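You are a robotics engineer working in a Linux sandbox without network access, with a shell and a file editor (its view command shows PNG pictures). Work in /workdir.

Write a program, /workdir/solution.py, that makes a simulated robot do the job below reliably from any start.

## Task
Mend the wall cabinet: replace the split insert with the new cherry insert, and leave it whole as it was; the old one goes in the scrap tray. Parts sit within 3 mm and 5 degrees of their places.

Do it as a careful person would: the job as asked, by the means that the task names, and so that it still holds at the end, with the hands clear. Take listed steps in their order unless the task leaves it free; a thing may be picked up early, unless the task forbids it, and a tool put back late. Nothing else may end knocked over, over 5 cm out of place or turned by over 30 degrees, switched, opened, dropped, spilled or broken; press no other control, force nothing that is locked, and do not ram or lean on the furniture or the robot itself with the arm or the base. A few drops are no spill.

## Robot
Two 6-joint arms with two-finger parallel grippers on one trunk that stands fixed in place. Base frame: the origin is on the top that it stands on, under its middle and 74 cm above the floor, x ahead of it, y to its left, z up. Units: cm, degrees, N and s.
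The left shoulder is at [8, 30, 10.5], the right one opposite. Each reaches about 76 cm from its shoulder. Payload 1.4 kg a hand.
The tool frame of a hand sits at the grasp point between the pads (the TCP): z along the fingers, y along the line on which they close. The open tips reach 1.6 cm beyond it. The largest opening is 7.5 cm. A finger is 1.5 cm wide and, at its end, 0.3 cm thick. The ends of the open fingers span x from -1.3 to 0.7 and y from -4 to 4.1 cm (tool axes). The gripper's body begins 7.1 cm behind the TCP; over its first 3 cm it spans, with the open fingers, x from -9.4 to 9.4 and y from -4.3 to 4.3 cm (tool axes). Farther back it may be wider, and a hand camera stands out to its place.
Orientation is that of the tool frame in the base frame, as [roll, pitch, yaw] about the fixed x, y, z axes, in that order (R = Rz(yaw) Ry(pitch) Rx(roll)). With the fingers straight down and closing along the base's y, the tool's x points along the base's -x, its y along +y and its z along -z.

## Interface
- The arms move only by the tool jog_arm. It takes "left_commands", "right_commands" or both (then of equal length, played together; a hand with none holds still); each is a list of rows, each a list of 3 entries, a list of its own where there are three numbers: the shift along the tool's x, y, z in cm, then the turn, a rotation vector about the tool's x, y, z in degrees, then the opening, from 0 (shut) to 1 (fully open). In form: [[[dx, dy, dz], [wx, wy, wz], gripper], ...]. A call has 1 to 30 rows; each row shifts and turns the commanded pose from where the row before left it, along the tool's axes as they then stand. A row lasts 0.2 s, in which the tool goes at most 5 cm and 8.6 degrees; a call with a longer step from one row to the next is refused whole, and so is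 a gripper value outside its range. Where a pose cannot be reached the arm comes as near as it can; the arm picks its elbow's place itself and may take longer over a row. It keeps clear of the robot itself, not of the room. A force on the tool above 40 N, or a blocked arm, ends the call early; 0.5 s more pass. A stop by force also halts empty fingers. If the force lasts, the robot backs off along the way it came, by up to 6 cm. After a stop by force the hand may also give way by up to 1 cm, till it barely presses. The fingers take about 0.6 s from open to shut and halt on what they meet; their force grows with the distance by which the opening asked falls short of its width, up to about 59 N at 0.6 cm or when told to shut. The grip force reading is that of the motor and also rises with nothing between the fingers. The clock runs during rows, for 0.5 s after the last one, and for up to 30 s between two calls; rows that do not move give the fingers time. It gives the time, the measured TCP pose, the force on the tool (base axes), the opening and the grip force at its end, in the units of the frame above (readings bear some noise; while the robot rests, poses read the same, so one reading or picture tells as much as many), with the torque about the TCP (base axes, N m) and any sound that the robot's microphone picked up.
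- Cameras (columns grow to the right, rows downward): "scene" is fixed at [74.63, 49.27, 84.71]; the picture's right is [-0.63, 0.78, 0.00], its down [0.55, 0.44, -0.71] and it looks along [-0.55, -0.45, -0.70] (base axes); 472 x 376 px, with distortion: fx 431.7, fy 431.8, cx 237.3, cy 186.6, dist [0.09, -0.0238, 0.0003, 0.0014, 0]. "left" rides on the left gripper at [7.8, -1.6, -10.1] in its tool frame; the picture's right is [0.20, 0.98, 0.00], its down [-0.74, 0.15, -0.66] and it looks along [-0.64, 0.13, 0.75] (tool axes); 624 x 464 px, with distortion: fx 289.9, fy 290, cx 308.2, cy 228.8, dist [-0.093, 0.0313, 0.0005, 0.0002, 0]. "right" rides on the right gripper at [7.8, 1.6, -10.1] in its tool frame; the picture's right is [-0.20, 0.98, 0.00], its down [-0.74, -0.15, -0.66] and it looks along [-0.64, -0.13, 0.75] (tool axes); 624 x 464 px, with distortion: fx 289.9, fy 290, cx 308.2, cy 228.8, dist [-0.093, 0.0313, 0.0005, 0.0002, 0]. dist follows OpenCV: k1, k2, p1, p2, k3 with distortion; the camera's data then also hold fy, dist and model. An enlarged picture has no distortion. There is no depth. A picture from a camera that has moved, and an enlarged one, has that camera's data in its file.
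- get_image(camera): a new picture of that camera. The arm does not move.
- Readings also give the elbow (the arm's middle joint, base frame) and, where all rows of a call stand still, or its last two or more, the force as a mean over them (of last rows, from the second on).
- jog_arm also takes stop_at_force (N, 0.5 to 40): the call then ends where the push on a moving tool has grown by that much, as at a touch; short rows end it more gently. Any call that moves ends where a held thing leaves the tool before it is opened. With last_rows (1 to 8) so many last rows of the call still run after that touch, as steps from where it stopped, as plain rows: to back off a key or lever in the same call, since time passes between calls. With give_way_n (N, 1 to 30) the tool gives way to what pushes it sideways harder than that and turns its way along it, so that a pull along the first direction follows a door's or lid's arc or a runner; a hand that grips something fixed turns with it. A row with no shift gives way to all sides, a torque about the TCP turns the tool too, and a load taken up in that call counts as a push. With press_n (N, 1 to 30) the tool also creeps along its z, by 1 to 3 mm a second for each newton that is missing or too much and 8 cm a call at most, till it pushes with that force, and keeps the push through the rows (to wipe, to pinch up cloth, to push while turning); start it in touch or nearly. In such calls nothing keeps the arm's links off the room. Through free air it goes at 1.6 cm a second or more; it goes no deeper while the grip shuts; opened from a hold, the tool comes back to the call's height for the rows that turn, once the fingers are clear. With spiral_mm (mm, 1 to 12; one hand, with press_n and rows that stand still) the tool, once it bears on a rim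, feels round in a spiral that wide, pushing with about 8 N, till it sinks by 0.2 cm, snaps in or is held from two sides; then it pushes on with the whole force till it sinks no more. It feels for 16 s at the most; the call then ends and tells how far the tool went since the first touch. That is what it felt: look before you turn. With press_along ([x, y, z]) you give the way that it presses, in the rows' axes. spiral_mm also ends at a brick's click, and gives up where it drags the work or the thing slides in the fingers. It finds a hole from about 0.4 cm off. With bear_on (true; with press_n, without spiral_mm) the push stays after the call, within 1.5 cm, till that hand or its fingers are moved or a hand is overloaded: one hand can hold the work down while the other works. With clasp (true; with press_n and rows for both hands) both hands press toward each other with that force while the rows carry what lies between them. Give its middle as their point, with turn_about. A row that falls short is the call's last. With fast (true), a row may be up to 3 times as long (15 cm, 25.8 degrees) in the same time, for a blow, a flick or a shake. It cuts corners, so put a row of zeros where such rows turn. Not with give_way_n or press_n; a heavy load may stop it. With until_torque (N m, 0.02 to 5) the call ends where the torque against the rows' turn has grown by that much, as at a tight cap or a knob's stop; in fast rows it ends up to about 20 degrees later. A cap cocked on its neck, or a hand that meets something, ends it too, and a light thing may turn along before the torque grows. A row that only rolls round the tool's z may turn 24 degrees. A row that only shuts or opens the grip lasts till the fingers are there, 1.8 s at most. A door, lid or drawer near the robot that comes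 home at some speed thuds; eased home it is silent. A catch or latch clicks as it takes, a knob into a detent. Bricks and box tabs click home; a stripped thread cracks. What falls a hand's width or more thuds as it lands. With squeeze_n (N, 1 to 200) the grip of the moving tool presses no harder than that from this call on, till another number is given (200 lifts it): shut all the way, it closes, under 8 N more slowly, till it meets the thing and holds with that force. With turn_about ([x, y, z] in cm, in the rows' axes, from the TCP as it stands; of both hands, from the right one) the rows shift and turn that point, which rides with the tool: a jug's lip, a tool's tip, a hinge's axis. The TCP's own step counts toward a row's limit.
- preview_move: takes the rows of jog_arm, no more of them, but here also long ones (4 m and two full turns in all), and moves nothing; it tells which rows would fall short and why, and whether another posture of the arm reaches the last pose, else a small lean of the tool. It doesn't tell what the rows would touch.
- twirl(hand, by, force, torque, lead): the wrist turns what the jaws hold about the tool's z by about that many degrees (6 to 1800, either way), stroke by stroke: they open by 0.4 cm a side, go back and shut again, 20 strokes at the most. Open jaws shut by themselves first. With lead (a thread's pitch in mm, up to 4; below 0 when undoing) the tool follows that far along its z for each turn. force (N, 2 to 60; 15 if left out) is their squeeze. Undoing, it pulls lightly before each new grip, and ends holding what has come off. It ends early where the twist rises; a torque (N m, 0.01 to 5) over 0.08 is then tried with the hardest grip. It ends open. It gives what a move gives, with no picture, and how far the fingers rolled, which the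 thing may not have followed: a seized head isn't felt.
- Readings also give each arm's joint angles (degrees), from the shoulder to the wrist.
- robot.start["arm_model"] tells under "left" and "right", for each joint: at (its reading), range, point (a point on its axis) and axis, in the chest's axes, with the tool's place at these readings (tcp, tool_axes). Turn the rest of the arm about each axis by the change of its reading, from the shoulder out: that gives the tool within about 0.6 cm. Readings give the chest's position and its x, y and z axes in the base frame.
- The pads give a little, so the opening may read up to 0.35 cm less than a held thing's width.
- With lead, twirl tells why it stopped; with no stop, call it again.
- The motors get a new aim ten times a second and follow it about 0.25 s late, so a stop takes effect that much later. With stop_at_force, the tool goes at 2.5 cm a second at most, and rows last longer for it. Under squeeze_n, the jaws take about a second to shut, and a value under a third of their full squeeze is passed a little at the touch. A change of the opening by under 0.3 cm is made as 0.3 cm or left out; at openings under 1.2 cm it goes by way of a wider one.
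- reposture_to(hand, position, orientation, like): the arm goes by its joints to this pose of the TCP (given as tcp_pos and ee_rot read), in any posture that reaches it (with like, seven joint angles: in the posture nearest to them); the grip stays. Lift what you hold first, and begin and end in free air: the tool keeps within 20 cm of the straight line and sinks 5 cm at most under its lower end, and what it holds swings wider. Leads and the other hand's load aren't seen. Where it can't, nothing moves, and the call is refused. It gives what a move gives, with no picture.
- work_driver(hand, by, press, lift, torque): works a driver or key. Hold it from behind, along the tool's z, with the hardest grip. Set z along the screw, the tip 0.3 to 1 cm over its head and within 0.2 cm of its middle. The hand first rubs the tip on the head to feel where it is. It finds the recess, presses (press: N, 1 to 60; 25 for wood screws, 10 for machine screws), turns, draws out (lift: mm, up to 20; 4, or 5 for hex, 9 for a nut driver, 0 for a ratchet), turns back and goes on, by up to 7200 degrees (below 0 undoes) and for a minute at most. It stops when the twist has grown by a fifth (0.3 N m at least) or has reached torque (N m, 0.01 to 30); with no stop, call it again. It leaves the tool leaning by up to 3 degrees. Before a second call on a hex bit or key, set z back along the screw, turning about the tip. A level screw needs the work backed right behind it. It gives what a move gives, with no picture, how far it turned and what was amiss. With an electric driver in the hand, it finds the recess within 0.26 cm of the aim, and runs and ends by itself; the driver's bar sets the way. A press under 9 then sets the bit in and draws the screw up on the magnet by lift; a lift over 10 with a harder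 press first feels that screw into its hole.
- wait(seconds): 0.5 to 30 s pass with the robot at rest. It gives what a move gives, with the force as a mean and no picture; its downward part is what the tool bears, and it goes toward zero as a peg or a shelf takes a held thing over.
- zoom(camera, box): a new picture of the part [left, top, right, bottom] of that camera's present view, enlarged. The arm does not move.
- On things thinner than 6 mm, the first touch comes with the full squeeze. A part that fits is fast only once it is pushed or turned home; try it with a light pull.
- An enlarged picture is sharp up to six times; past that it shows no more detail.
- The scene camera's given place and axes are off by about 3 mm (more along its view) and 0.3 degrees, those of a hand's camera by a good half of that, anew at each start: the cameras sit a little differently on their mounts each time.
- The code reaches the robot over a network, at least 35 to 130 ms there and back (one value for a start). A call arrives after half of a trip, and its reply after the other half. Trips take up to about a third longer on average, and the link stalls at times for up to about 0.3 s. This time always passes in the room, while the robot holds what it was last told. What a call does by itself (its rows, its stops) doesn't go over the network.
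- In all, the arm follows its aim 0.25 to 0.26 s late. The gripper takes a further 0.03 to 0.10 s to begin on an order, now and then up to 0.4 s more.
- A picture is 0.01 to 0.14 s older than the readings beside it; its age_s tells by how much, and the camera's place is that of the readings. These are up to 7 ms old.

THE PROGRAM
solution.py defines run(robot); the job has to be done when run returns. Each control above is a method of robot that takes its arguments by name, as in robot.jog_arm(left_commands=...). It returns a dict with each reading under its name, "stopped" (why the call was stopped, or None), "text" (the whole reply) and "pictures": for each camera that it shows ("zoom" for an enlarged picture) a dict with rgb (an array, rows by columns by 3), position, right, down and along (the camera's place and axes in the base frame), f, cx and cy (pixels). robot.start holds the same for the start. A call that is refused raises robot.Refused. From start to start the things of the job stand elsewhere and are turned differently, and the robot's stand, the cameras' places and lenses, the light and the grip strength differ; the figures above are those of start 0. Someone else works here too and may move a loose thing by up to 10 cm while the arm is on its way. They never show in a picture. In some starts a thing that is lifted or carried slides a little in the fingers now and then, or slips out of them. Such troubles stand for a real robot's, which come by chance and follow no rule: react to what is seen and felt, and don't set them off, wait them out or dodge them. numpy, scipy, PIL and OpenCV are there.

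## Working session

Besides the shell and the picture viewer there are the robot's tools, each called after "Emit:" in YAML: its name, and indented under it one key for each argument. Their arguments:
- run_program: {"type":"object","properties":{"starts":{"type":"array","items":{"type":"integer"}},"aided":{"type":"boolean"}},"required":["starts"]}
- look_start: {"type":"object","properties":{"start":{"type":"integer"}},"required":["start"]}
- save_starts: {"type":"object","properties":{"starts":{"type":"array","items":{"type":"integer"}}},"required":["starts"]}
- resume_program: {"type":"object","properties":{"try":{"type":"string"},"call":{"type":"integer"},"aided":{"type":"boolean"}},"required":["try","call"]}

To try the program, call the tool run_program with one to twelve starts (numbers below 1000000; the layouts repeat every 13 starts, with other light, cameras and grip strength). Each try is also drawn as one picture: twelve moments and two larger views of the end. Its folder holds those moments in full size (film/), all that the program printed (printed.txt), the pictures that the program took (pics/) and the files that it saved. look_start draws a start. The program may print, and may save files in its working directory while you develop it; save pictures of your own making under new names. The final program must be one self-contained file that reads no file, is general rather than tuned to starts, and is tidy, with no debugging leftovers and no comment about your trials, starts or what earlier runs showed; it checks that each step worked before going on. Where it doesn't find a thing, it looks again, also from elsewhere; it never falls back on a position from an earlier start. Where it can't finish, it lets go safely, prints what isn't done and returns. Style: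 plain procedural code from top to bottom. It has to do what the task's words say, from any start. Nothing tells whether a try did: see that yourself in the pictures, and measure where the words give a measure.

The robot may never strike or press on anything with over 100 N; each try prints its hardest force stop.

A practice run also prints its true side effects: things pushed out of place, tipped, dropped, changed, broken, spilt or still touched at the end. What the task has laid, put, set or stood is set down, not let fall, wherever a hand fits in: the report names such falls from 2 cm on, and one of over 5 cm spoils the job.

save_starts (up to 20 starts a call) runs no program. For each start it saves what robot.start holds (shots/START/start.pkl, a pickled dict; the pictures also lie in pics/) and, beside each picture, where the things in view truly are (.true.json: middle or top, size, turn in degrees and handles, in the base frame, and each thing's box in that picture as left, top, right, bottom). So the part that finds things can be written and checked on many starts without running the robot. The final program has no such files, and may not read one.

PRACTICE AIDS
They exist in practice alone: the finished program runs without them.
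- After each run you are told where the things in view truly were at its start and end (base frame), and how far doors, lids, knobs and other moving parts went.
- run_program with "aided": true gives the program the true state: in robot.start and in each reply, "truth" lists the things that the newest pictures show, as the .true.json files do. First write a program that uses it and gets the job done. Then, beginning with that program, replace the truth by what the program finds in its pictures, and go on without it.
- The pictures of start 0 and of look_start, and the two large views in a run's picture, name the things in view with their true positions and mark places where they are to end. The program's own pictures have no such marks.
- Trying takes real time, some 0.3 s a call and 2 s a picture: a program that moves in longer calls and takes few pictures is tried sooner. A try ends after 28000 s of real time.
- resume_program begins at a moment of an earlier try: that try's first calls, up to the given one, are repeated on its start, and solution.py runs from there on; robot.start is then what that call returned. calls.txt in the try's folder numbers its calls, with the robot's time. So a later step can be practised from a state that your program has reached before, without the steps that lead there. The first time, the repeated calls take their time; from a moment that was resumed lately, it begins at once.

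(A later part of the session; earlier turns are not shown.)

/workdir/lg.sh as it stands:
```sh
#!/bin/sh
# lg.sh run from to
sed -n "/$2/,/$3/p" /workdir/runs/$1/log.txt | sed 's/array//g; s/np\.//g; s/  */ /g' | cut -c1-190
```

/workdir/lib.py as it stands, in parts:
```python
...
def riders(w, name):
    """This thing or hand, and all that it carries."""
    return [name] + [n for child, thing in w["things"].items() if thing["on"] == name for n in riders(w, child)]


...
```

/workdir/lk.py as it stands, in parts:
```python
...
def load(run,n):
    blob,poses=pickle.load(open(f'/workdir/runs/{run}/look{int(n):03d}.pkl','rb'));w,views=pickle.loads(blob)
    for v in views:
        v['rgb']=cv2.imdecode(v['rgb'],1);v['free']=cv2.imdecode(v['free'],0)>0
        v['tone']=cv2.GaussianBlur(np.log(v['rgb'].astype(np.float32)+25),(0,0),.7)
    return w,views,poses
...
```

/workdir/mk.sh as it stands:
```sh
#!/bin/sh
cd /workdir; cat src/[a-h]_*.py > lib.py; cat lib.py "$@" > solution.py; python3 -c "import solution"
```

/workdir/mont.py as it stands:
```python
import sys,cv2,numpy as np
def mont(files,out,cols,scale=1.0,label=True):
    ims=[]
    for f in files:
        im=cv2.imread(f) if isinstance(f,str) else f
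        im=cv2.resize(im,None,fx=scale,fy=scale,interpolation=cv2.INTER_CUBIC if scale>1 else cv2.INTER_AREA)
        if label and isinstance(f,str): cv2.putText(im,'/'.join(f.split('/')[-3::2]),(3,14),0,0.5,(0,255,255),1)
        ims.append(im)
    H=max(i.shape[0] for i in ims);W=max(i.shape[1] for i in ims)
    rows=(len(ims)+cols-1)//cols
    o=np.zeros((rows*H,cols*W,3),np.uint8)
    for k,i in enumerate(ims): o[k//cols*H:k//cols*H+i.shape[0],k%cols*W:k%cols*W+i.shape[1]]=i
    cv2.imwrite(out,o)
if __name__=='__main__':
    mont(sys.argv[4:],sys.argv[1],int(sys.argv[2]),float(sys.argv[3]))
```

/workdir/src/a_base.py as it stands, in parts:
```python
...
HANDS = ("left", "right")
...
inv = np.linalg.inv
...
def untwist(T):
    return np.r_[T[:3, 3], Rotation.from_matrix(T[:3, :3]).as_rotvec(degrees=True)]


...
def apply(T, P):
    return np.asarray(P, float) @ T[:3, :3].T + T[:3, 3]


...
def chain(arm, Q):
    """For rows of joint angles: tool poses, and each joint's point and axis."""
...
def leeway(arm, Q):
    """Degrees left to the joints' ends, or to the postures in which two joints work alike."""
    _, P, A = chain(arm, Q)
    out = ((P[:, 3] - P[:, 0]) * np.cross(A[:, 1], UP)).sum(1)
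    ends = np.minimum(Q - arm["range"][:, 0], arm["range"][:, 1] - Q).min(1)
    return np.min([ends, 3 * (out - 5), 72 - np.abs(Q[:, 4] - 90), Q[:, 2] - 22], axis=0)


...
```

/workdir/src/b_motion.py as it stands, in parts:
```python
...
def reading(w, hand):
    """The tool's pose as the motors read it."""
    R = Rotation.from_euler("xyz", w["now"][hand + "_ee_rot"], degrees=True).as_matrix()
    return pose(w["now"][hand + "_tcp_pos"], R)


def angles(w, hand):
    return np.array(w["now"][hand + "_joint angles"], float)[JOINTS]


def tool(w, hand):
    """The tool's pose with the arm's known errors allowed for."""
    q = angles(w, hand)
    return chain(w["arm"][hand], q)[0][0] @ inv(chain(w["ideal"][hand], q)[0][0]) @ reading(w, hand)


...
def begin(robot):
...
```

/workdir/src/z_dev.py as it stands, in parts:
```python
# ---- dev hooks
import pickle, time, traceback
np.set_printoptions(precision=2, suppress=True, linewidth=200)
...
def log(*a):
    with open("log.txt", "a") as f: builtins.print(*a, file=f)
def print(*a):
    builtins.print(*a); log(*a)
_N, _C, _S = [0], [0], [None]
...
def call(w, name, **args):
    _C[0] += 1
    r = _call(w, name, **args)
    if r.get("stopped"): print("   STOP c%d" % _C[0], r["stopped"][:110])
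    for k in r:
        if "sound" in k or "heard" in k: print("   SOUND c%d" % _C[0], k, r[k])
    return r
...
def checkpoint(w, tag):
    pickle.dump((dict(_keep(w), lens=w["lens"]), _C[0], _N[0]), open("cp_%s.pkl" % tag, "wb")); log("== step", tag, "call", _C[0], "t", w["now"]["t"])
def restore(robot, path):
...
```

View /workdir/v/m.png

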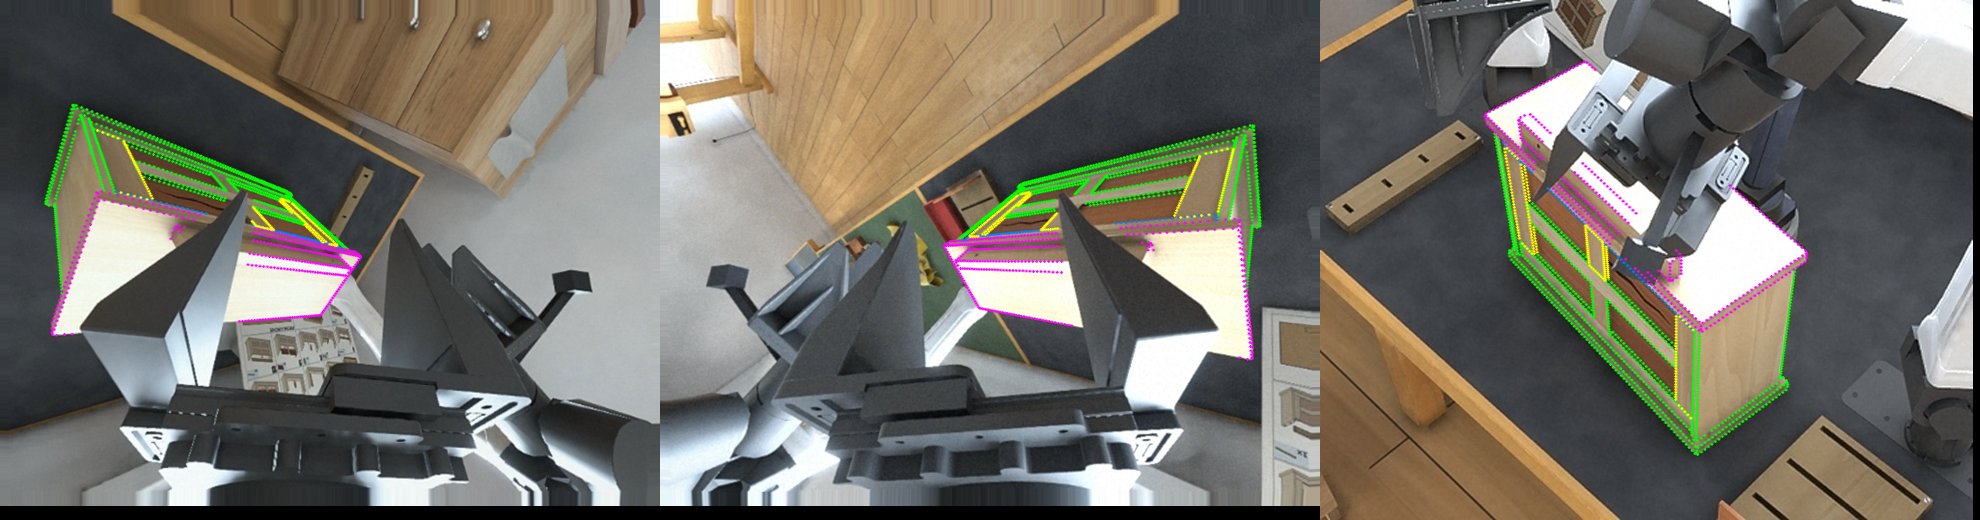

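```bash
cd /workdir && (dmesg 2>/dev/null | grep -i -E "oom|killed" | tail -5); for s in 200 201 202 203 204 205 206 207 208 209 210 211; do echo -n "$s $(stat -c %y runs/018_start$s/cp_0.pkl | cut -c12-19)-$(stat -c %y runs/018_start$s/log.txt | cut -c12-19)  "; done; echo; for s in 201 208 210 207; do echo "--- $s"; ./lg.sh 018_start$s "== step 3" "Trying" | cut -c1-150; done
```

```text
200 07:58:48-08:28:50  201 07:58:48-08:11:51  202 07:59:00-08:31:51  203 07:59:16-08:34:52  204 07:58:59-08:26:57  205 07:59:16-08:31:43  206 07:58:48-08:04:41  207 07:58:46-08:42:56  208 07:59:11-08:37:36  209 07:58:58-08:02:07  210 07:59:14-08:32:54  211 07:59:00-08:02:45  
--- 201
== step 3 call 87 t 228.8
 plan_grip ('left insert', ([0., 0., 5.]), 36, ([40., 18.]))
 plan_grip ('left insert', ([0., 0., 5.]), 36, ([40., 18.]))
 L018 t263 c97 0.1s L847/0.66(0.3,0.4) R1195/0.79(0.2,0.2) S1014/0.83 | car1254/0.76 boa167/0.71 rai87/0.77 lin153/0.73 rin110/0.81 rac434/0.86 tra132
 L019 t289 c107 0.1s L855/0.67(0.1,0.2) R1331/0.79(0.0,0.1) S1330/0.82 | car1538/0.79 boa176/0.73 rai110/0.77 lin286/0.74 rin117/0.84 rac297/0.80 tra1
 hold left insert [ 0.06 -0.05 0.01 -0.39 0.32 -0.12] gap 0.33
 L020 t308 c113 0.0s L509/0.66(0.2,0.4) S896/0.67 | lin148/0.84 rac566/0.61 tra470/0.64 nin219/0.76
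 hold left insert [ 0.1 -0.03 -0.16 1.03 0.35 0.19] gap 0.33
 L021 t308 c115 0.0s L510/0.67(0.0,0.2) S829/0.74 | lin142/0.83 rac499/0.63 tra474/0.73 nin222/0.78
 sweep [(0.81, 22.5, 36.6, -90.4), (0.8, 22.5, 37.6, -96.3), (0.76, 22.5, 38.5, -90.4)]
 seek ('tray', False_, ([ 22.03, 36.14, 0. , 0. , 0. , -90.15]))
 L022 t326 c125 0.0s L0/0.00(0.0,0.0) S901/0.63 | lin108/0.60 rac440/0.63 tra261/0.59 nin90/0.80
== step 4 call 125 t 326.0
 plan_grip ('new insert', ([0., 0., 5.]), 36, ([31., 20., 40., 18.]))
 L023 t350 c131 0.0s L687/0.79(0.3,0.2) S822/0.67 | car378/0.74 boa12/0.66 lin112/0.55 rac524/0.73 tra307/0.72 nin136/0.79
 STOP c137 stopped in row 2 (left hand): the force on the tool passed its limit at 40 N (the readings are from after the 
Trying again: the left arm was stopped: stopped in row 2 (left hand): the force on the tool passed its limit at 40 N (the readings are from after the 
--- 208
== step 3 call 88 t 284.2
 plan_grip ('left insert', ([0., 0., 5.]), 36, ([38., 16.]))
 plan_grip ('left insert', ([0., 0., 5.]), 36, ([38., 16.]))
 L018 t322 c98 0.0s L795/0.63(0.1,0.3) R1029/0.62(0.1,0.3) S995/0.78 | car1272/0.64 boa90/0.56 rai24/0.41 lin166/0.79 rin118/0.67 rac482/0.77 nin81/0.
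 L019 t337 c108 0.1s L789/0.67(0.1,0.2) R1209/0.66(0.1,0.2) S1236/0.81 | car1727/0.70 boa43/0.26 rai24/0.32 lin250/0.85 rin126/0.81 rac264/0.74 nin48/
 hold left insert [-0.06 -0.03 0.13 -0.23 -0.1 -0.11] gap 0.34
 L020 t362 c114 0.0s L518/0.64(0.3,0.1) S881/0.74 | car36/0.90 lin132/0.58 rac613/0.69 tra410/0.73 nin207/0.73
 hold left insert [-0.07 -0.05 -0.14 -0.41 -0.16 -1.29] gap 0.34
 L021 t362 c116 0.0s L518/0.64(0.0,0.1) S743/0.79 | car18/0.94 lin124/0.58 rac526/0.75 tra382/0.73 nin210/0.74
 L022 t379 c125 0.0s L0/0.00(0.0,0.0) S822/0.72 | car18/0.92 lin72/0.35 rac423/0.76 tra229/0.73 nin79/0.75
== step 4 call 125 t 378.9
 plan_grip ('new insert', ([0., 0., 5.]), 36, ([32., 22., 38., 15.]))
 L023 t391 c131 0.0s L675/0.75(0.2,0.3) S918/0.72 | car587/0.72 lin81/0.25 rac444/0.77 tra294/0.82 nin118/0.75
 L024 t406 c141 0.0s L683/0.78(0.2,0.2) S671/0.65 | car422/0.71 lin76/0.26 rac514/0.75 tra211/0.77 nin101/0.69
 hold new insert [ 0.02 -0.07 0.14 -0.44 0.19 -0.08] gap 0.34
 L025 t423 c148 0.1s L807/0.50(0.1,0.1) R1181/0.51(0.0,0.2) S1212/0.66 | car1707/0.64 boa42/0.19 rai23/0.27 rin131/0.80 rac289/0.68 nin257/0.17
 hold new insert [-0. 0. 0. -0. -0. -0.] gap 0.34
 L026 t445 c155 0.1s L1522/0.60(0.1,0.2) R1821/0.52(0.0,0.1) S1112/0.69 | car2055/0.65 boa84/0.59 rai23/0.30 rin206/0.84 rac389/0.73 nin374/0.17
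 L027 t445 c155 3.8s L841/0.54(0.0,0.1) R1164/0.52(0.0,0.1) S1108/0.69 | car1631/0.64 boa84/0.58 rai23/0.30 rin115/0.88 rac308/0.66 nin241/0.20
 peer [-0.02 1.15 8.64 -0.43 -0.15 0.82]
 sweep [(1.81, 19.0, -2.8, 6.9), (1.41, 18.2, -2.8, 11.6), (1.37, 18.6, -4.3, 8.9)]
 seek ('carcass', False_, ([19.1 , -2.82, -0. , 0. , -0.01, 6.86]))
 L028 t466 c163 0.1s L1177/0.58(0.1,0.1) R1834/0.50(0.0,0.1) S1105/0.68 | car1984/0.64 boa84/0.59 rai24/0.34 rin139/0.79 rac388/0.72 nin391/0.20
 L029 t466 c163 3.8s L715/0.50(0.0,0.2) R1198/0.47(0.0,0.0) S1116/0.68 | car1609/0.62 boa84/0.58 rai24/0.33 rin108/0.70 rac309/0.68 nin275/0.21
 peer [-0.54 0.83 7.57 -1.02 -0.28 -0.15]
 L030 t500 c170 0.1s L1218/0.57(0.1,0.1) R1847/0.51(0.0,0.1) S1101/0.67 | car2018/0.63 boa82/0.59 rai23/0.33 rin138/0.91 rac388/0.71 nin397/0.16
 L031 t500 c170 3.9s L744/0.47(0.1,0.1) R1222/0.48(0.0,0.0) S1106/0.68 | car1625/0.61 boa81/0.57 rai23/0.31 rin108/0.88 rac309/0.66 nin272/0.19
 peer [-0.28 -0.68 7.91 0.82 -0.6 -0.25]
 L032 t512 c177 0.1s L1425/0.56(0.1,0.3) R1824/0.50(0.0,0.1) S1088/0.69 | car2049/0.63 boa79/0.60 rai22/0.25 rin190/0.77 rac387/0.72 nin400/0.14
 L033 t512 c177 3.5s L820/0.45(0.1,0.1) R1196/0.49(0.0,0.0) S1090/0.68 | car1639/0.60 boa79/0.59 rai22/0.29 rin120/0.77 rac309/0.68 nin287/0.16
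 peer [ 0.32 0.03 7.58 -1.67 0.25 0.86]
 L034 t523 c184 0.1s L1356/0.63(0.1,0.2) R1849/0.51(0.0,0.1) S1099/0.67 | car2030/0.63 boa79/0.56 rai22/0.25 rin157/0.80 rac389/0.73 nin394/0.14
 L035 t523 c184 3.7s L770/0.53(0.0,0.2) R1211/0.48(0.0,0.0) S1099/0.68 | car1614/0.61 boa79/0.58 rai22/0.28 rin114/0.80 rac309/0.68 nin271/0.16
 peer [ 0.08 -0.4 8.34 1.48 -0.51 0.23]
 L036 t538 c191 0.1s L879/0.61(0.1,0.2) R1761/0.51(0.0,0.1) S1100/0.68 | car1845/0.63 boa80/0.63 rai22/0.36 rin117/0.78 rac389/0.71 nin354/0.25
 L037 t538 c191 3.7s L407/0.58(0.1,0.1) R1180/0.49(0.0,0.0) S1102/0.69 | car1457/0.65 boa81/0.63 rai23/0.36 rin102/0.78 rac310/0.67 nin235/0.27
 peer [-0.74 2.21 5.8 5.99 0.09 0.82]
 sweep [(1.78, 19.1, -2.8, 7.2), (1.28, 19.6, -3.3, 2.1), (1.28, 18.5, -2.8, 11.6)]
 seek ('carcass', False_, ([19.08, -2.83, -0. , 0. , -0.01, 6.87]))
 L038 t556 c199 0.1s L819/0.51(0.1,0.1) R1850/0.51(0.0,0.1) S1092/0.68 | car1904/0.60 boa80/0.63 rai21/0.46 rin117/0.82 rac389/0.74 nin384/0.16
 L039 t556 c199 3.6s L544/0.39(0.1,0.1) R1221/0.50(0.0,0.0) S1094/0.68 | car1558/0.58 boa80/0.62 rai21/0.44 rin102/0.89 rac310/0.68 nin264/0.19
 peer [-0.42 -0.64 7.61 -5.63 2.65 -0.91]
Trying again: the new insert has caught on the way in.
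--- 210
== step 3 call 89 t 252.6
 plan_grip ('left insert', ([0., 0., 5.]), 42, ([39., 17.]))
 plan_grip ('left insert', ([0., 0., 5.]), 42, ([39., 17.]))
 L018 t290 c99 0.1s L693/0.75(0.5,0.5) R1158/0.78(0.3,0.3) S1158/0.86 | car1139/0.82 boa136/0.77 rai64/0.79 lin168/0.81 rin135/0.91 rac427/0.78 tra221
 L019 t308 c109 0.0s L787/0.80(0.1,0.2) R1313/0.72(0.0,0.1) S1338/0.89 | car1469/0.81 boa154/0.79 rai83/0.80 lin271/0.81 rin144/0.90 rac202/0.73 tra20
 hold left insert [-0.1 0.06 0.19 -0.24 0.18 -0.07] gap 0.32
 L020 t327 c115 0.0s L435/0.76(0.2,0.6) S979/0.75 | car74/0.91 lin148/0.85 rac537/0.74 tra442/0.69 nin212/0.81
 hold left insert [ 0.09 -0.03 -0.15 0.71 0.16 0.11] gap 0.32
 L021 t327 c117 0.0s L435/0.76(0.1,0.3) S920/0.78 | car53/0.88 lin141/0.83 rac498/0.79 tra437/0.70 nin223/0.82
 L022 t349 c126 0.0s L0/0.00(0.0,0.0) S1011/0.83 | car53/0.90 lin123/0.89 rac440/0.78 tra298/0.86 nin95/0.85
== step 4 call 126 t 348.8
 plan_grip ('new insert', ([0., 0., 5.]), 42, ([24., 19., 39., 16.]))
 L023 t360 c132 0.0s L576/0.74(0.2,0.2) S917/0.82 | car414/0.79 lin134/0.81 rac470/0.72 tra317/0.89 nin128/0.81
 L024 t375 c142 0.0s L656/0.69(0.1,0.2) S770/0.84 | car439/0.69 lin117/0.88 rac499/0.76 tra230/0.90 nin108/0.82
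 hold new insert [-0.08 0.08 0.03 0.21 -0.2 -0.26] gap 0.32
 STOP c143 stopped in row 11 (left hand): the force on the tool passed its limit at 42 N (the readings are from after the
Trying again: the left arm was stopped: stopped in row 11 (left hand): the force on the tool passed its limit at 42 N (the readings are from after the
--- 207
== step 3 call 95 t 314.5
 plan_grip ('left insert', ([0., 0., 5.]), 42, ([39., 17.]))
 plan_grip ('left insert', ([0., 0., 5.]), 42, ([39., 17.]))
 L018 t355 c106 0.0s L713/0.76(0.4,0.2) R1050/0.83(0.1,0.2) S800/0.79 | car908/0.81 boa35/0.54 rai15/0.85 lin181/0.78 rin110/0.92 rac407/0.78 tra263/0
 L019 t370 c115 0.1s L771/0.82(0.1,0.2) R1306/0.81(0.1,0.2) S887/0.81 | car970/0.82 lin321/0.87 rin111/0.90 rac487/0.76 tra244/0.76 nin137/0.84
 hold left insert [ 0.2 -0.03 0.03 -0.03 0.59 -0.18] gap 0.34
 L020 t397 c121 0.0s L445/0.69(0.1,0.3) S787/0.81 | car29/0.80 lin208/0.78 rac271/0.66 tra514/0.78 nin207/0.86
 hold left insert [ 0.04 0.09 -0. -0.15 -0.15 -0.03] gap 0.34
 L021 t397 c123 0.0s L445/0.70(0.0,0.1) S1014/0.80 | car111/0.76 lin197/0.78 rac380/0.71 tra489/0.77 nin219/0.86
 L022 t421 c132 0.0s L0/0.00(0.0,0.0) S1009/0.78 | car111/0.76 lin44/0.97 rac324/0.75 tra368/0.76 nin98/0.85
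== step 4 call 132 t 421.4
 plan_grip ('new insert', ([0., 0., 5.]), 42, ([27., 20., 39., 16.]))
 L023 t433 c138 0.0s L586/0.85(0.2,0.2) S874/0.76 | car472/0.78 boa15/0.51 rac536/0.83 tra162/0.73 nin159/0.86
 L024 t448 c148 0.0s L696/0.84(0.2,0.2) S816/0.79 | car493/0.78 lin14/0.97 rac571/0.85 tra136/0.77 nin134/0.81
 hold new insert [ 0.12 -0.13 0.06 -0.62 0.56 0.05] gap 0.34
 STOP c149 stopped in row 9 (left hand): the force on the tool passed its limit at 42 N (the readings are from after the 
Trying again: the left arm was stopped: stopped in row 9 (left hand): the force on the tool passed its limit at 42 N (the readings are from after the 
```

```bash
cd /workdir && python3 lk.py -o 018_start210 24 018_start207 24 018_start201 23; grep -n "^14[0-4] " runs/018_start210/calls.txt; ls runs/018_start210/film
```

```text
140:140 375.1 s jog_arm
141:141 375.3 s get_image
142:142 375.6 s zoom
143:143 381.5 s jog_arm
144:144 386.5 s jog_arm
00_0s.png
01_34s.png
02_63s.png
03_100s.png
04_130s.png
05_182s.png
06_262s.png
07_345s.png
08_445s.png
09_564s.png
10_717s.png
11_882s.png
```

View /workdir/v/m.png

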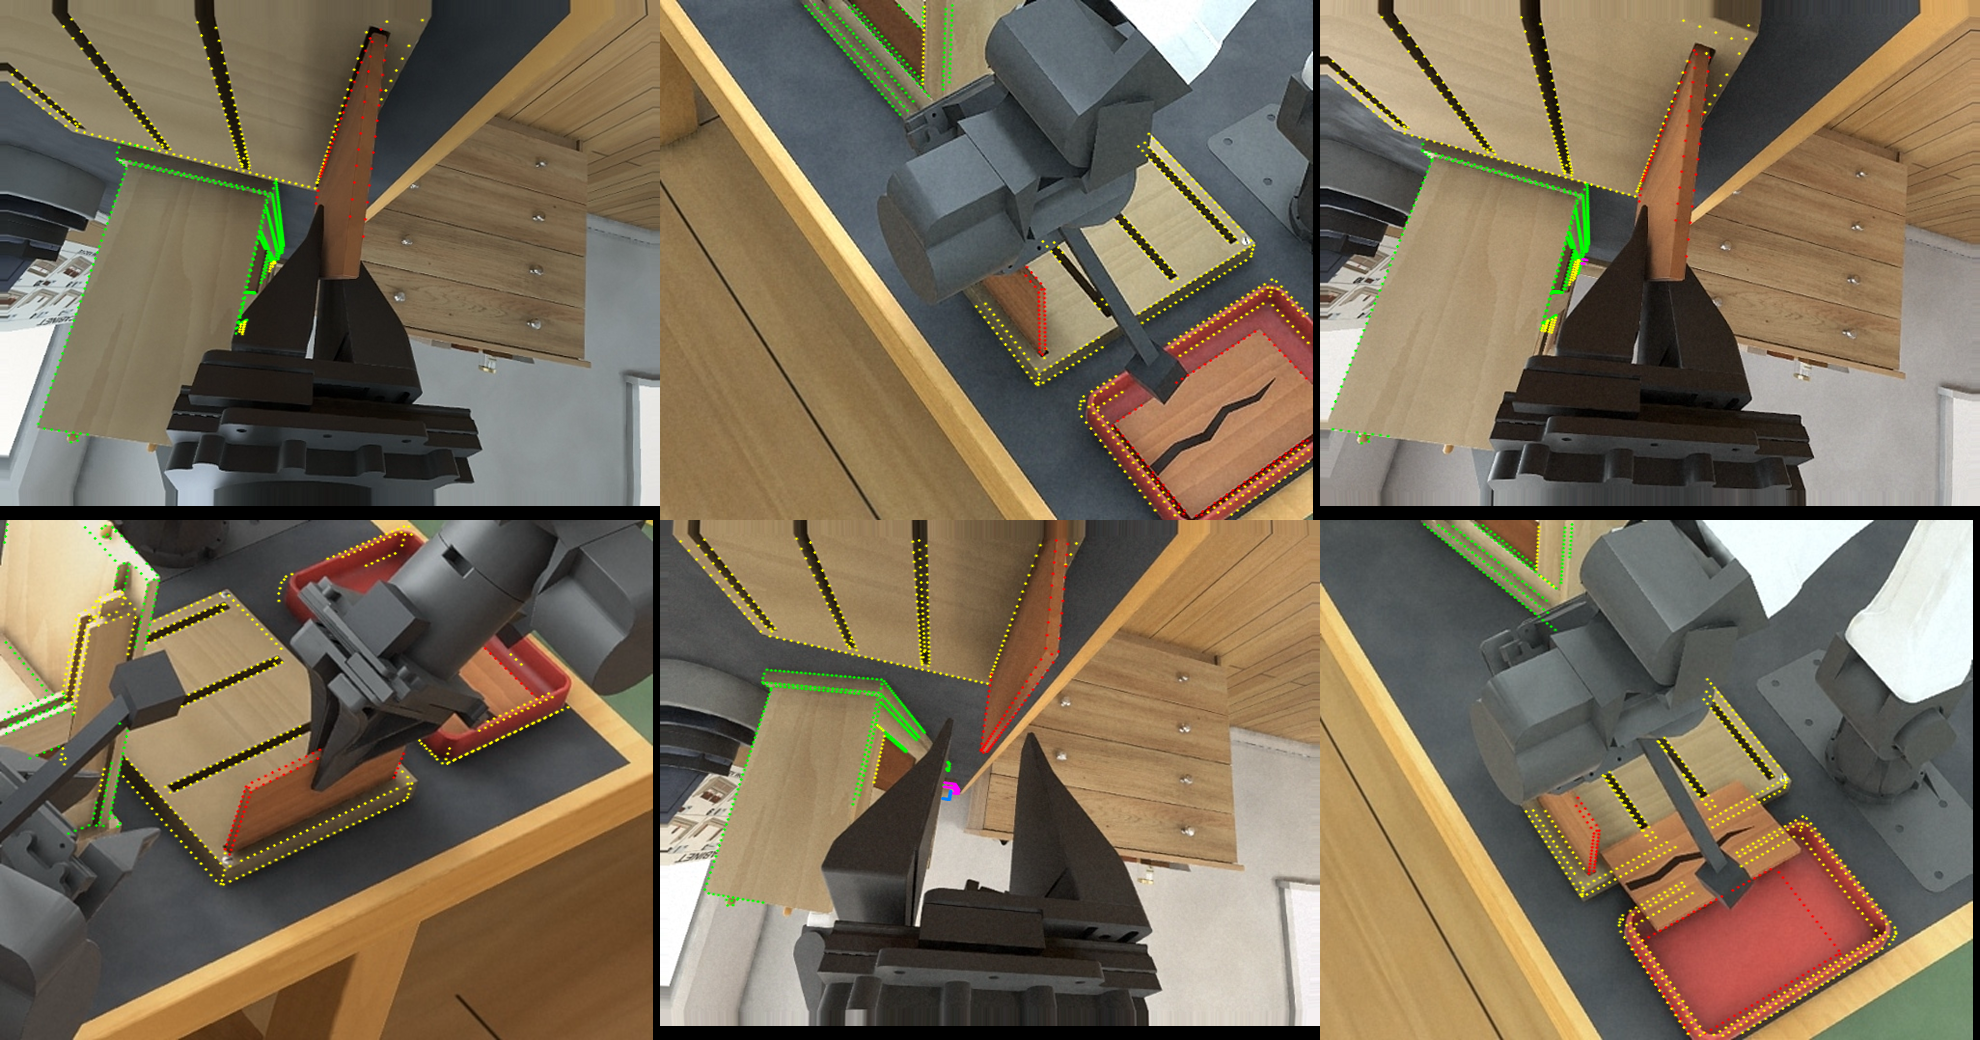

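```bash
cd /workdir && cat > st.py <<'E'
import sys,numpy as np,lib as S
from lk import load
np.set_printoptions(precision=2,suppress=True,linewidth=200)
run=sys.argv[1];hand=sys.argv[2]
for n in sys.argv[3:]:
    w,v,P=load(run,n)
    held=S.riders(w,hand)[1:]
    print(n,'tool',S.tool(w,hand)[:3,3],'aim-read',(w['aim'][hand]-S.reading(w,hand))[:3,3],S.untwist(S.inv(S.reading(w,hand))@w['aim'][hand])[3:],'q',S.angles(w,hand),'F',w['now'][hand+'_contact_force'],*[(k,S.untwist(P[k])) for k in held])
E
python3 st.py 018_start210 left 20 22 23 24 25; python3 st.py 018_start207 left 23 24;python3 st.py 018_start208 left 20 23 24 25; python3 st.py 018_start200 left 22 23 24; python3 st.py 018_start205 left 23 24
```

```text
20 tool [23.37 35.48 11.64] aim-read [-3.04 -1.33 -2.27] [ -0.21  -3.97 -11.14] q [-48.6 -27.7 134.6  63.5  44.2 -42.1] F [0.8, 0.0, 1.0] ('left insert', array([ 23.1 ,  33.29,   7.14, -19.11,  21.03,  85.06]))
22 tool [27.07 42.46 18.85] aim-read [ -9.91  -5.41 -17.95] [ -6.99  -8.63 -24.18] q [-53.4 -16.6 112.7  68.3  41.8 -48.6] F [-0.1, -2.5, -1.1]
23 tool [28.84 22.27  9.35] aim-read [-14.93 -13.56 -15.24] [  8.12 -10.14  15.75] q [  0.1  -7.2 122.3  68.   48.2 -93.2] F [-1.0, -0.8, -0.9]
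24 tool [30.15 21.67  6.07] aim-read [-13.79 -16.05 -13.92] [  4.6  -12.88  19.34] q [  3.3  -0.4 122.9  61.3  50.9 -90.9] F [-3.6, 3.4, 0.0] ('new insert', array([29.58, 22.03,  1.19,  2.63,  3.36,  0.08]))
25 tool [25.19  2.74 26.12] aim-read [-0.78 -0.31  0.1 ] [0.36 0.79 1.99] q [ 45.2  -2.5  81.4  70.7  62.6 -39.5] F [-0.1, 1.7, -1.4] ('new insert', array([24.91,  4.46, 22.06, 21.36,  0.88,  2.07]))
23 tool [28.4  23.09  9.28] aim-read [-22.21 -16.97 -15.96] [ 24.29 -10.9   30.47] q [ -2.4  -7.6 122.3  67.3  47.7 -90.3] F [-1.1, -0.3, -1.0]
24 tool [29.18 22.25  5.76] aim-read [-22.04 -20.02 -14.58] [ 20.25 -12.83  35.23] q [  1.6  -0.2 123.2  61.4  50.2 -87.2] F [-4.0, 3.7, 0.6] ('new insert', array([29.05, 22.42,  0.89,  2.01,  4.97,  0.05]))
20 tool [22.71 35.33 11.28] aim-read [-1.55 -0.64 -0.9 ] [-1.73 -3.07 -2.5 ] q [-44.9 -32.7 133.5  64.6  53.5 -36. ] F [1.4, 0.4, 1.1] ('left insert', array([ 22.63,  33.56,   6.91, -14.87,  15.88,  86.26]))
23 tool [28.97 23.07  9.13] aim-read [ -9.45  -7.62 -21.1 ] [ 2.5   1.1  10.72] q [  2.4 -11.  123.6  65.1  53.8 -86.1] F [-2.4, 0.9, -0.5]
24 tool [30.18 22.31  5.99] aim-read [ -7.49  -9.17 -20.21] [-1.43 -1.41 14.17] q [  5.7  -3.8 124.   59.1  56.1 -83.7] F [-4.3, 2.9, -1.2] ('new insert', array([29.54, 22.4 ,  1.23,  1.67,  4.5 ,  0.13]))
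25 tool [23.1   3.81 25.72] aim-read [-13.97  -6.32 -21.72] [ 2.36  0.2  10.3 ] q [ 52.3  -6.2  82.8  70.3  72.1 -26.4] F [0.0, -0.3, -0.8] ('new insert', array([22.74,  4.02, 20.84,  0.6 ,  0.25,  7.02]))
22 tool [26.28 44.98 13.41] aim-read [ 0.12 -0.    0.25] [-0.25 -0.63  0.1 ] q [-53.6  -3.2 110.3  71.4  50.5 -43.3] F [-0.6, -0.2, -0.7]
23 tool [33.82 28.17  9.55] aim-read [ 0.16 -0.05  0.02] [-0.04  0.28  0.47] q [ -5.8   4.5 108.4  72.2  56.  -96.1] F [-0.7, 0.1, -0.2]
24 tool [33.82 28.25  8.77] aim-read [ 0.17 -0.02  0.26] [-0.62  0.03  0.04] q [ -5.8   4.7 110.1  70.8  56.  -97.6] F [0.7, -0.5, -1.5] ('new insert', array([33.74, 28.48,  3.57, -0.22, -0.31, -0.95]))
23 tool [28.95 26.72  9.26] aim-read [-0.28  0.03 -0.05] [ 0.06  0.28 -0.05] q [ -9.8  -5.3 118.8  73.5  51.3 -99.8] F [0.4, -0.2, 0.8]
24 tool [28.93 26.86  8.63] aim-read [-0.07 -0.07  0.24] [-0.28  0.16  0.31] q [ -10.2   -5.1  120.1   72.3   51.3 -100.1] F [1.7, 0.4, -0.5] ('new insert', array([28.99, 26.8 ,  3.64, -0.59, -0.82, -0.  ]))
```

```bash
cd /workdir && python3 - <<'E'
p='src/z_dev.py';s=open(p).read()
s=s.replace('''    for k in r:
        if "sound"''','''    first = r.get("text", "").split("\\nt:")[0]
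    if name == "jog_arm" and not r.get("stopped") and any(k in r["text"] for k in ("short", "reach", "clear", "commanded", "near")): log("   TEXT c%d" % _C[0], r["text"][:420].replace("\\n", " "))
    for k in r:
        if "sound"''')
s=s.replace('log("== step", tag, "call", _C[0], "t", w["now"]["t"])','log("== step", tag, "call", _C[0], "t", w["now"]["t"], "MB", resource.getrusage(0).ru_maxrss // 1024)').replace("import pickle, time, traceback","import pickle, time, traceback, resource")
open(p,'w').write(s)
E
echo 'RESUME, LAST = ("018_start210", 3), 3' > /tmp/o.py; ./mk.sh src/z_dev.py /tmp/o.py
```

```text
(no output)
```

Emit:
resume_program:
  try: "018_start210"
  call: 89

```text
start 210: the program ran to its end; ended at 333 s after 36 calls; force stops 0; side effects: none; picture: runs/019_start210/film.png
truly, at the start (base frame, cm): wall cabinet carcass middle [20.1, -3.5, 10.7], turned 92.0 degrees; long rail middle [24.7, -3.4, 2.2], turned 92.0 degrees; long rail middle [24.7, -3.4, 19.6], turned 92.0 degrees; tenoned rail middle [24.7, -3.4, 10.9], turned 92.0 degrees; long stile middle [25.1, -16.6, 10.9], turned -88.0 degrees; short muntin middle [24.7, -3.4, 6.6], turned 92.0 degrees; short muntin middle [24.7, -3.4, 15.2], turned 92.0 degrees; cherry insert middle [24.9, -9.9, 6.5], turned 92.0 degrees; cherry insert middle [24.5, 3.2, 6.5], turned 92.0 degrees; cherry insert middle [24.9, -9.9, 15.1], turned 92.0 degrees; cherry insert middle [29.0, 22.2, 3.7], turned 90.0 degrees; cabinet top board middle [20.1, -3.5, 22.4], turned 92.0 degrees; split insert middle [24.5, 3.2, 15.1], turned 92.0 degrees; scrap tray top [21.7, 36.5, 0.4], turned 90.0 degrees; scrap tray middle [21.7, 36.5, 1.1], turned 90.0 degrees; duster middle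 [15.0, 63.9, 1.9], its own corners [[3.6, 60.3, 0.1], [13.1, 63.7, 0.1], [24.8, 75.0, 0.1], [16.6, 56.1, 0.1]], 27% lying open
truly, at the end (base frame, cm): wall cabinet carcass middle [20.1, -3.6, 10.7], turned 92.0 degrees; long rail middle [24.6, -3.5, 2.2], turned 92.0 degrees; long rail middle [14.9, -53.5, 2.7], turned 10.0 degrees; tenoned rail middle [24.6, -3.5, 10.9], turned 92.0 degrees; long stile middle [25.1, -16.7, 10.9], turned -86.0 degrees; short muntin middle [24.6, -3.5, 6.6], turned 92.0 degrees; long stile middle [24.3, 9.7, 10.9], turned 89.0 degrees; short muntin middle [24.6, -3.6, 15.2], turned 91.0 degrees; cherry insert middle [24.8, -10.0, 6.5], turned 92.0 degrees; cherry insert middle [24.4, 3.0, 6.5], turned 92.0 degrees; cherry insert middle [24.8, -10.1, 15.1], turned 92.0 degrees; cherry insert middle [29.0, 22.2, 3.7], turned 90.0 degrees; shelf unit middle [19.3, 3.0, 5.8], turned 92.0 degrees; cabinet top board middle [15.2, -54.9, 1.9], turned 10.0 degrees; split insert middle [22.1, 36.3, 0.6], turned 177.0 degrees; scrap tray top [21.7, 36.5, 0.4], turned 90.0 degrees
resumed off by [array([ 0.02,  0.01,  0.02, -0.  ,  0.  ,  0.  ]), array([ 0.  , -0.01,  0.03, -0.  , -0.  , -0.  ])]
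DONE
```

```bash
cd /workdir && grep -v "^ L" runs/019_start210/log.txt | cut -c1-520
```

```text
resumed off by [array([ 0.02,  0.01,  0.02, -0.  ,  0.  ,  0.  ]), array([ 0.  , -0.01,  0.03, -0.  , -0.  , -0.  ])]
== step 3 call 89 t 253.1 MB 92
   plan_grip ('left insert', array([0., 0., 5.]), 42, array([39., 17.]))
   plan_grip ('left insert', array([0., 0., 5.]), 42, array([39., 17.]))
   hold left insert [-0.1   0.    0.16 -0.05 -0.16 -0.05] gap 0.32
   TEXT c110 t: 314.4 left_tcp_pos: [23.6, 34.91, 11.19] left_ee_rot: [-148.4, 36.4, -166.4] left_contact_force: [1.5, 0.3, 0.1] left_wrist_torque: [0.03, -0.01, 0.04] left_finger_gap: 0.32 left_gripper_force: 58.8 left_joint angles: [-48.5, -27.3, 0.0, 134.4, 63.4, 44.0, -41.5] left_elbow: [-0.71, 22.39, 33.99] left hand out of reach, approached as far as the arm can: row 10 (row 10: the arm would meet the robot's body; short by
   TEXT c111 t: 315.1 left_tcp_pos: [23.6, 34.91, 11.18] left_ee_rot: [-148.4, 36.5, -166.4] left_contact_force: [1.0, -0.1, -0.2] left_wrist_torque: [0.0, 0.02, 0.03] left_finger_gap: 0.32 left_gripper_force: 59.1 left_joint angles: [-48.5, -27.3, 0.0, 134.4, 63.4, 44.0, -41.5] left_elbow: [-0.71, 22.39, 33.99] left hand out of reach, approached as far as the arm can: row 1 (row 1: the arm would meet the robot's body; short by 1
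   TEXT c112 t: 315.9 left_tcp_pos: [23.6, 34.91, 11.18] left_ee_rot: [-148.4, 36.5, -166.4] left_contact_force: [-0.2, 0.3, 0.4] left_wrist_torque: [0.01, 0.0, 0.01] left_finger_gap: 0.32 left_gripper_force: 58.8 left_joint angles: [-48.5, -27.3, 0.0, 134.4, 63.4, 44.0, -41.5] left_elbow: [-0.71, 22.39, 33.99] left hand out of reach, approached as far as the arm can: row 1 (row 1: the arm would meet the robot's body; short by 1.
   hold left insert [ 0.11  0.03 -0.14  0.56  0.34  0.3 ] gap 0.32
   TEXT c117 t: 320.6 left_tcp_pos: [23.59, 34.91, 11.17] left_ee_rot: [-148.4, 36.4, -166.4] left_contact_force: [1.3, 0.3, 0.9] left_wrist_torque: [0.01, -0.01, 0.03] left_finger_gap: 0.32 left_gripper_force: 59.0 left_joint angles: [-48.5, -27.3, 0.0, 134.4, 63.4, 44.0, -41.5] left_elbow: [-0.71, 22.39, 33.99] left hand out of reach, approached as far as the arm can: row 1 (row 1: the arm would meet the robot's body; short by 
   TEXT c118 t: 321.4 left_tcp_pos: [23.59, 34.91, 11.17] left_ee_rot: [-148.4, 36.4, -166.4] left_contact_force: [0.8, 0.5, -0.7] left_wrist_torque: [-0.01, 0.01, 0.06] left_finger_gap: 0.32 left_gripper_force: 59.0 left_joint angles: [-48.5, -27.3, 0.0, 134.4, 63.4, 44.0, -41.5] left_elbow: [-0.71, 22.39, 33.99] left hand out of reach, approached as far as the arm can: row 1 (row 1: the arm would meet the robot's body; short by
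   TEXT c119 t: 322.1 left_tcp_pos: [23.59, 34.91, 11.17] left_ee_rot: [-148.4, 36.4, -166.4] left_contact_force: [0.6, 0.7, 0.5] left_wrist_torque: [0.0, 0.0, 0.03] left_finger_gap: 0.32 left_gripper_force: 58.8 left_joint angles: [-48.6, -27.3, 0.0, 134.4, 63.4, 44.0, -41.6] left_elbow: [-0.71, 22.39, 33.99] left hand out of reach, approached as far as the arm can: row 1 (row 1: the arm would meet the robot's body; short by 1.6
   TEXT c120 t: 322.9 left_tcp_pos: [23.5, 34.8, 11.07] left_ee_rot: [-148.3, 36.3, -166.3] left_contact_force: [0.7, 0.4, -0.1] left_wrist_torque: [0.0, 0.02, 0.05] left_finger_gap: 0.32 left_gripper_force: 58.5 left_joint angles: [-48.5, -27.4, 0.0, 134.7, 63.3, 44.0, -41.5] left_elbow: [-0.71, 22.39, 33.99] left hand out of reach, approached as far as the arm can: row 1 (row 1: the arm would meet the robot's body; short by 0.5
== step end call 125 t 333.2 MB 437
DONE
{'carcass': [20.7, -3.8, -0.0, 1.9], 'tray': [22.1, 36.3, 0.0, 90.3], 'rack': [22.0, 22.2, 0.0, 0.3]}
```

```bash
cd /workdir && cat > /tmp/o.py <<'E'
def run(robot):
    w = begin(robot); hand = "left"; arm = w["ideal"][hand]; rng = np.random.default_rng(0)
    def prev(Qs):
        Ts = [w["aim"][hand]] + list(chain(arm, Qs)[0])
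        rows = [untwist(inv(A) @ B) for A, B in zip(Ts, Ts[1:])]
        return robot.preview_move(**{hand + "_commands": [[v[:3].tolist(), v[3:].tolist(), 1.0] for v in rows]})
    q0 = angles(w, hand)
    r = prev(np.linspace(q0, [-48.5, -35, 145, 63.4, 44, -41.5], 30)); log({k: v for k, v in r.items() if k != "pictures"})
    out = []
    for k in range(500):
        hand = HANDS[k % 2]; arm = w["ideal"][hand]; q0 = angles(w, hand)
        while True:
            q = rng.uniform([-110, -70, 40, -40, 20, -115], [110, 60, 172, 86, 160, 115])
            if k % 4 < 2: q[1:3] = rng.uniform((-60, 110), (10, 172))
            Qs = np.linspace(q0, q, 31)[1:]
            if leeway(arm, Qs).min() > -5: break
        try: r = prev(Qs)
        except robot.Refused as e: continue
        out.append((hand, Qs, r["text"]))
    pickle.dump((out, w["ideal"], robot.start["chest position"]), open("probe.pkl", "wb"))
    hand = "left"; arm = w["ideal"][hand]
    Ts = [w["aim"][hand]] + list(chain(arm, np.linspace(angles(w, hand), [-48.5, -35, 138, 63.4, 44, -41.5], 30))[0])
    r = robot.jog_arm(left_commands=[[v[:3].tolist(), v[3:].tolist(), 1.0] for v in [untwist(inv(A) @ B) for A, B in zip(Ts, Ts[1:])]])
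    log(r["text"]); log(list(r)); log(Ts[-1][:3, 3])
    r = robot.jog_arm(left_commands=[[[0, 0, -2.5], [0, 0, 0], 1.0]] * 4); log(r["text"], apply(Ts[-1], (0, 0, -10)))
E
./mk.sh src/z_dev.py /tmp/o.py
```

```text
(no output)
```

Emit:
run_program:
  starts: [13]

```text
start 13: the program ran to its end; ended at 55 s after 503 calls; force stops 0; side effects: none; picture: runs/020_start13/film.png
truly, at the start (base frame, cm): wall cabinet carcass middle [18.6, -2.9, 10.7], turned 97.0 degrees; long rail middle [23.2, -2.4, 2.2], turned 97.0 degrees; long rail middle [23.2, -2.4, 19.6], turned 97.0 degrees; tenoned rail middle [23.2, -2.4, 10.9], turned 97.0 degrees; long stile middle [24.8, -15.5, 10.9], turned -83.0 degrees; short muntin middle [23.2, -2.4, 6.6], turned 97.0 degrees; long stile middle [21.6, 10.7, 10.9], turned 97.0 degrees; short muntin middle [23.2, -2.4, 15.2], turned 97.0 degrees; cherry insert middle [24.0, -8.9, 6.5], turned 97.0 degrees; cherry insert middle [22.4, 4.1, 6.5], turned 97.0 degrees; cherry insert middle [24.0, -8.9, 15.1], turned 97.0 degrees; cherry insert middle [29.0, 22.2, 3.7], turned 90.0 degrees; cabinet top board middle [18.6, -2.9, 22.4], turned 97.0 degrees; split insert middle [22.4, 4.1, 15.1], turned 97.0 degrees; scrap tray top [21.7, 36.5, 0.4], turned 90.0 degrees; scrap tray middle [21.7, 36.5, 1.1], turned 90.0 degrees
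truly, at the end (base frame, cm): wall cabinet carcass middle [18.6, -2.9, 10.7], turned 97.0 degrees; long rail middle [23.2, -2.4, 2.2], turned 97.0 degrees; long rail middle [23.2, -2.4, 19.6], turned 97.0 degrees; tenoned rail middle [23.2, -2.4, 10.9], turned 97.0 degrees; long stile middle [24.8, -15.5, 10.9], turned -83.0 degrees; short muntin middle [23.2, -2.4, 6.6], turned 97.0 degrees; long stile middle [21.6, 10.7, 10.9], turned 97.0 degrees; short muntin middle [23.2, -2.4, 15.2], turned 97.0 degrees; cherry insert middle [24.0, -8.9, 6.5], turned 97.0 degrees; cherry insert middle [22.4, 4.1, 6.5], turned 97.0 degrees; cherry insert middle [24.0, -8.9, 15.1], turned 97.0 degrees; cherry insert middle [29.0, 22.2, 3.7], turned 90.0 degrees; cabinet top board middle [18.6, -2.9, 22.4], turned 97.0 degrees; split insert middle [22.4, 4.1, 15.1], turned 97.0 degrees; scrap tray top [21.7, 36.5, 0.4], turned 90.0 degrees; scrap tray middle [21.7, 36.5, 1.1], turned 90.0 degrees
```

```bash
cd /workdir && grep -v -E "^(right|chest)" runs/020_start13/log.txt | cut -c1-900; python3 - <<'E'
import pickle,re,collections
out,_,_=pickle.load(open('runs/020_start13/probe.pkl','rb'))
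c=collections.Counter(re.sub(r'[-\d.]+','#',m) for h,Q,t in out for m in re.findall(r'\(row \d+: ([^;)]*)',t))
print(len(out),c.most_common(10)); print(out[0][2][:300]);print(out[1][2][:300])
E
```

```text
{'stopped': None, 'text': "left hand would fall short: row 26, 27, 28, 29, 30 (row 26: the arm would meet the robot's body; short by 0.6 cm and 2.0 degrees; no clear posture reaches the last pose from here; it does with the tool turned by [-24.0, -6.0, -17.0] degrees about the base axes)", 'left hand would fall short': "row 26, 27, 28, 29, 30 (row 26: the arm would meet the robot's body; short by 0.6 cm and 2.0 degrees; no clear posture reaches the last pose from here; it does with the tool turned by [-24.0, -6.0, -17.0] degrees about the base axes)"}
t: 54.2
left_tcp_pos: [23.17, 34.06, 11.8]
left_ee_rot: [-152.1, 35.3, -169.4]
left_contact_force: [1.5, 1.6, 1.7]
left_wrist_torque: [0.03, 0.13, 0.02]
left_finger_gap: 7.51
left_gripper_force: 0.1
left_joint angles: [-44.7, -30.6, 0.0, 133.6, 64.5, 47.7, -38.2]
left_elbow: [-2.1, 21.89, 33.21]
left hand out of reach, approached as far as the arm can: row 29 (row 29: the arm would meet the robot's body; short by 0.5 cm and 2.0 degrees)
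left joints allow a turn about the tool's z of: [80.0, 0.0]
['stopped', 'text', 't', 'left_tcp_pos', 'left_ee_rot', 'left_contact_force', 'left_wrist_torque', 'left_finger_gap', 'left_gripper_force', 'left_joint angles', 'left_elbow', 'left hand out of reach, approached as far as the arm can', 'right_tcp_pos', 'right_ee_rot', 'right_contact_force', 'right_wrist_torque', 'right_finger_gap', 'right_gripper_force', 'right_joint angles', 'right_elbow', "left joints allow a turn about the tool's z of", 'chest position', 'chest axes', 'pictures']
[22.6  33.75 11.24]
t: 55.4
left_tcp_pos: [19.49, 36.2, 16.07]
left_ee_rot: [-151.9, 35.4, -169.3]
left_contact_force: [0.4, -1.7, -2.7]
left_wrist_torque: [0.02, 0.06, 0.02]
left_finger_gap: 7.51
left_gripper_force: 0.0
left_joint angles: [-60.9, -26.4, 0.0, 121.4, 87.7, 46.1, -60.5]
left_elbow: [1.32, 21.5, 34.21]
left hand out of reach, approached as far as the arm can: row 3 (row 3: joint 4 at its end (1 is at the shoulder); short by 1.4 cm and 0.0 degrees)
left joints allow a turn about the tool's z of: [10.0, -90.0]
500 [("the arm would meet the robot's body", 88), ('the arm would meet the other arm', 1)]
every row is in reach
every row is in reach
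```

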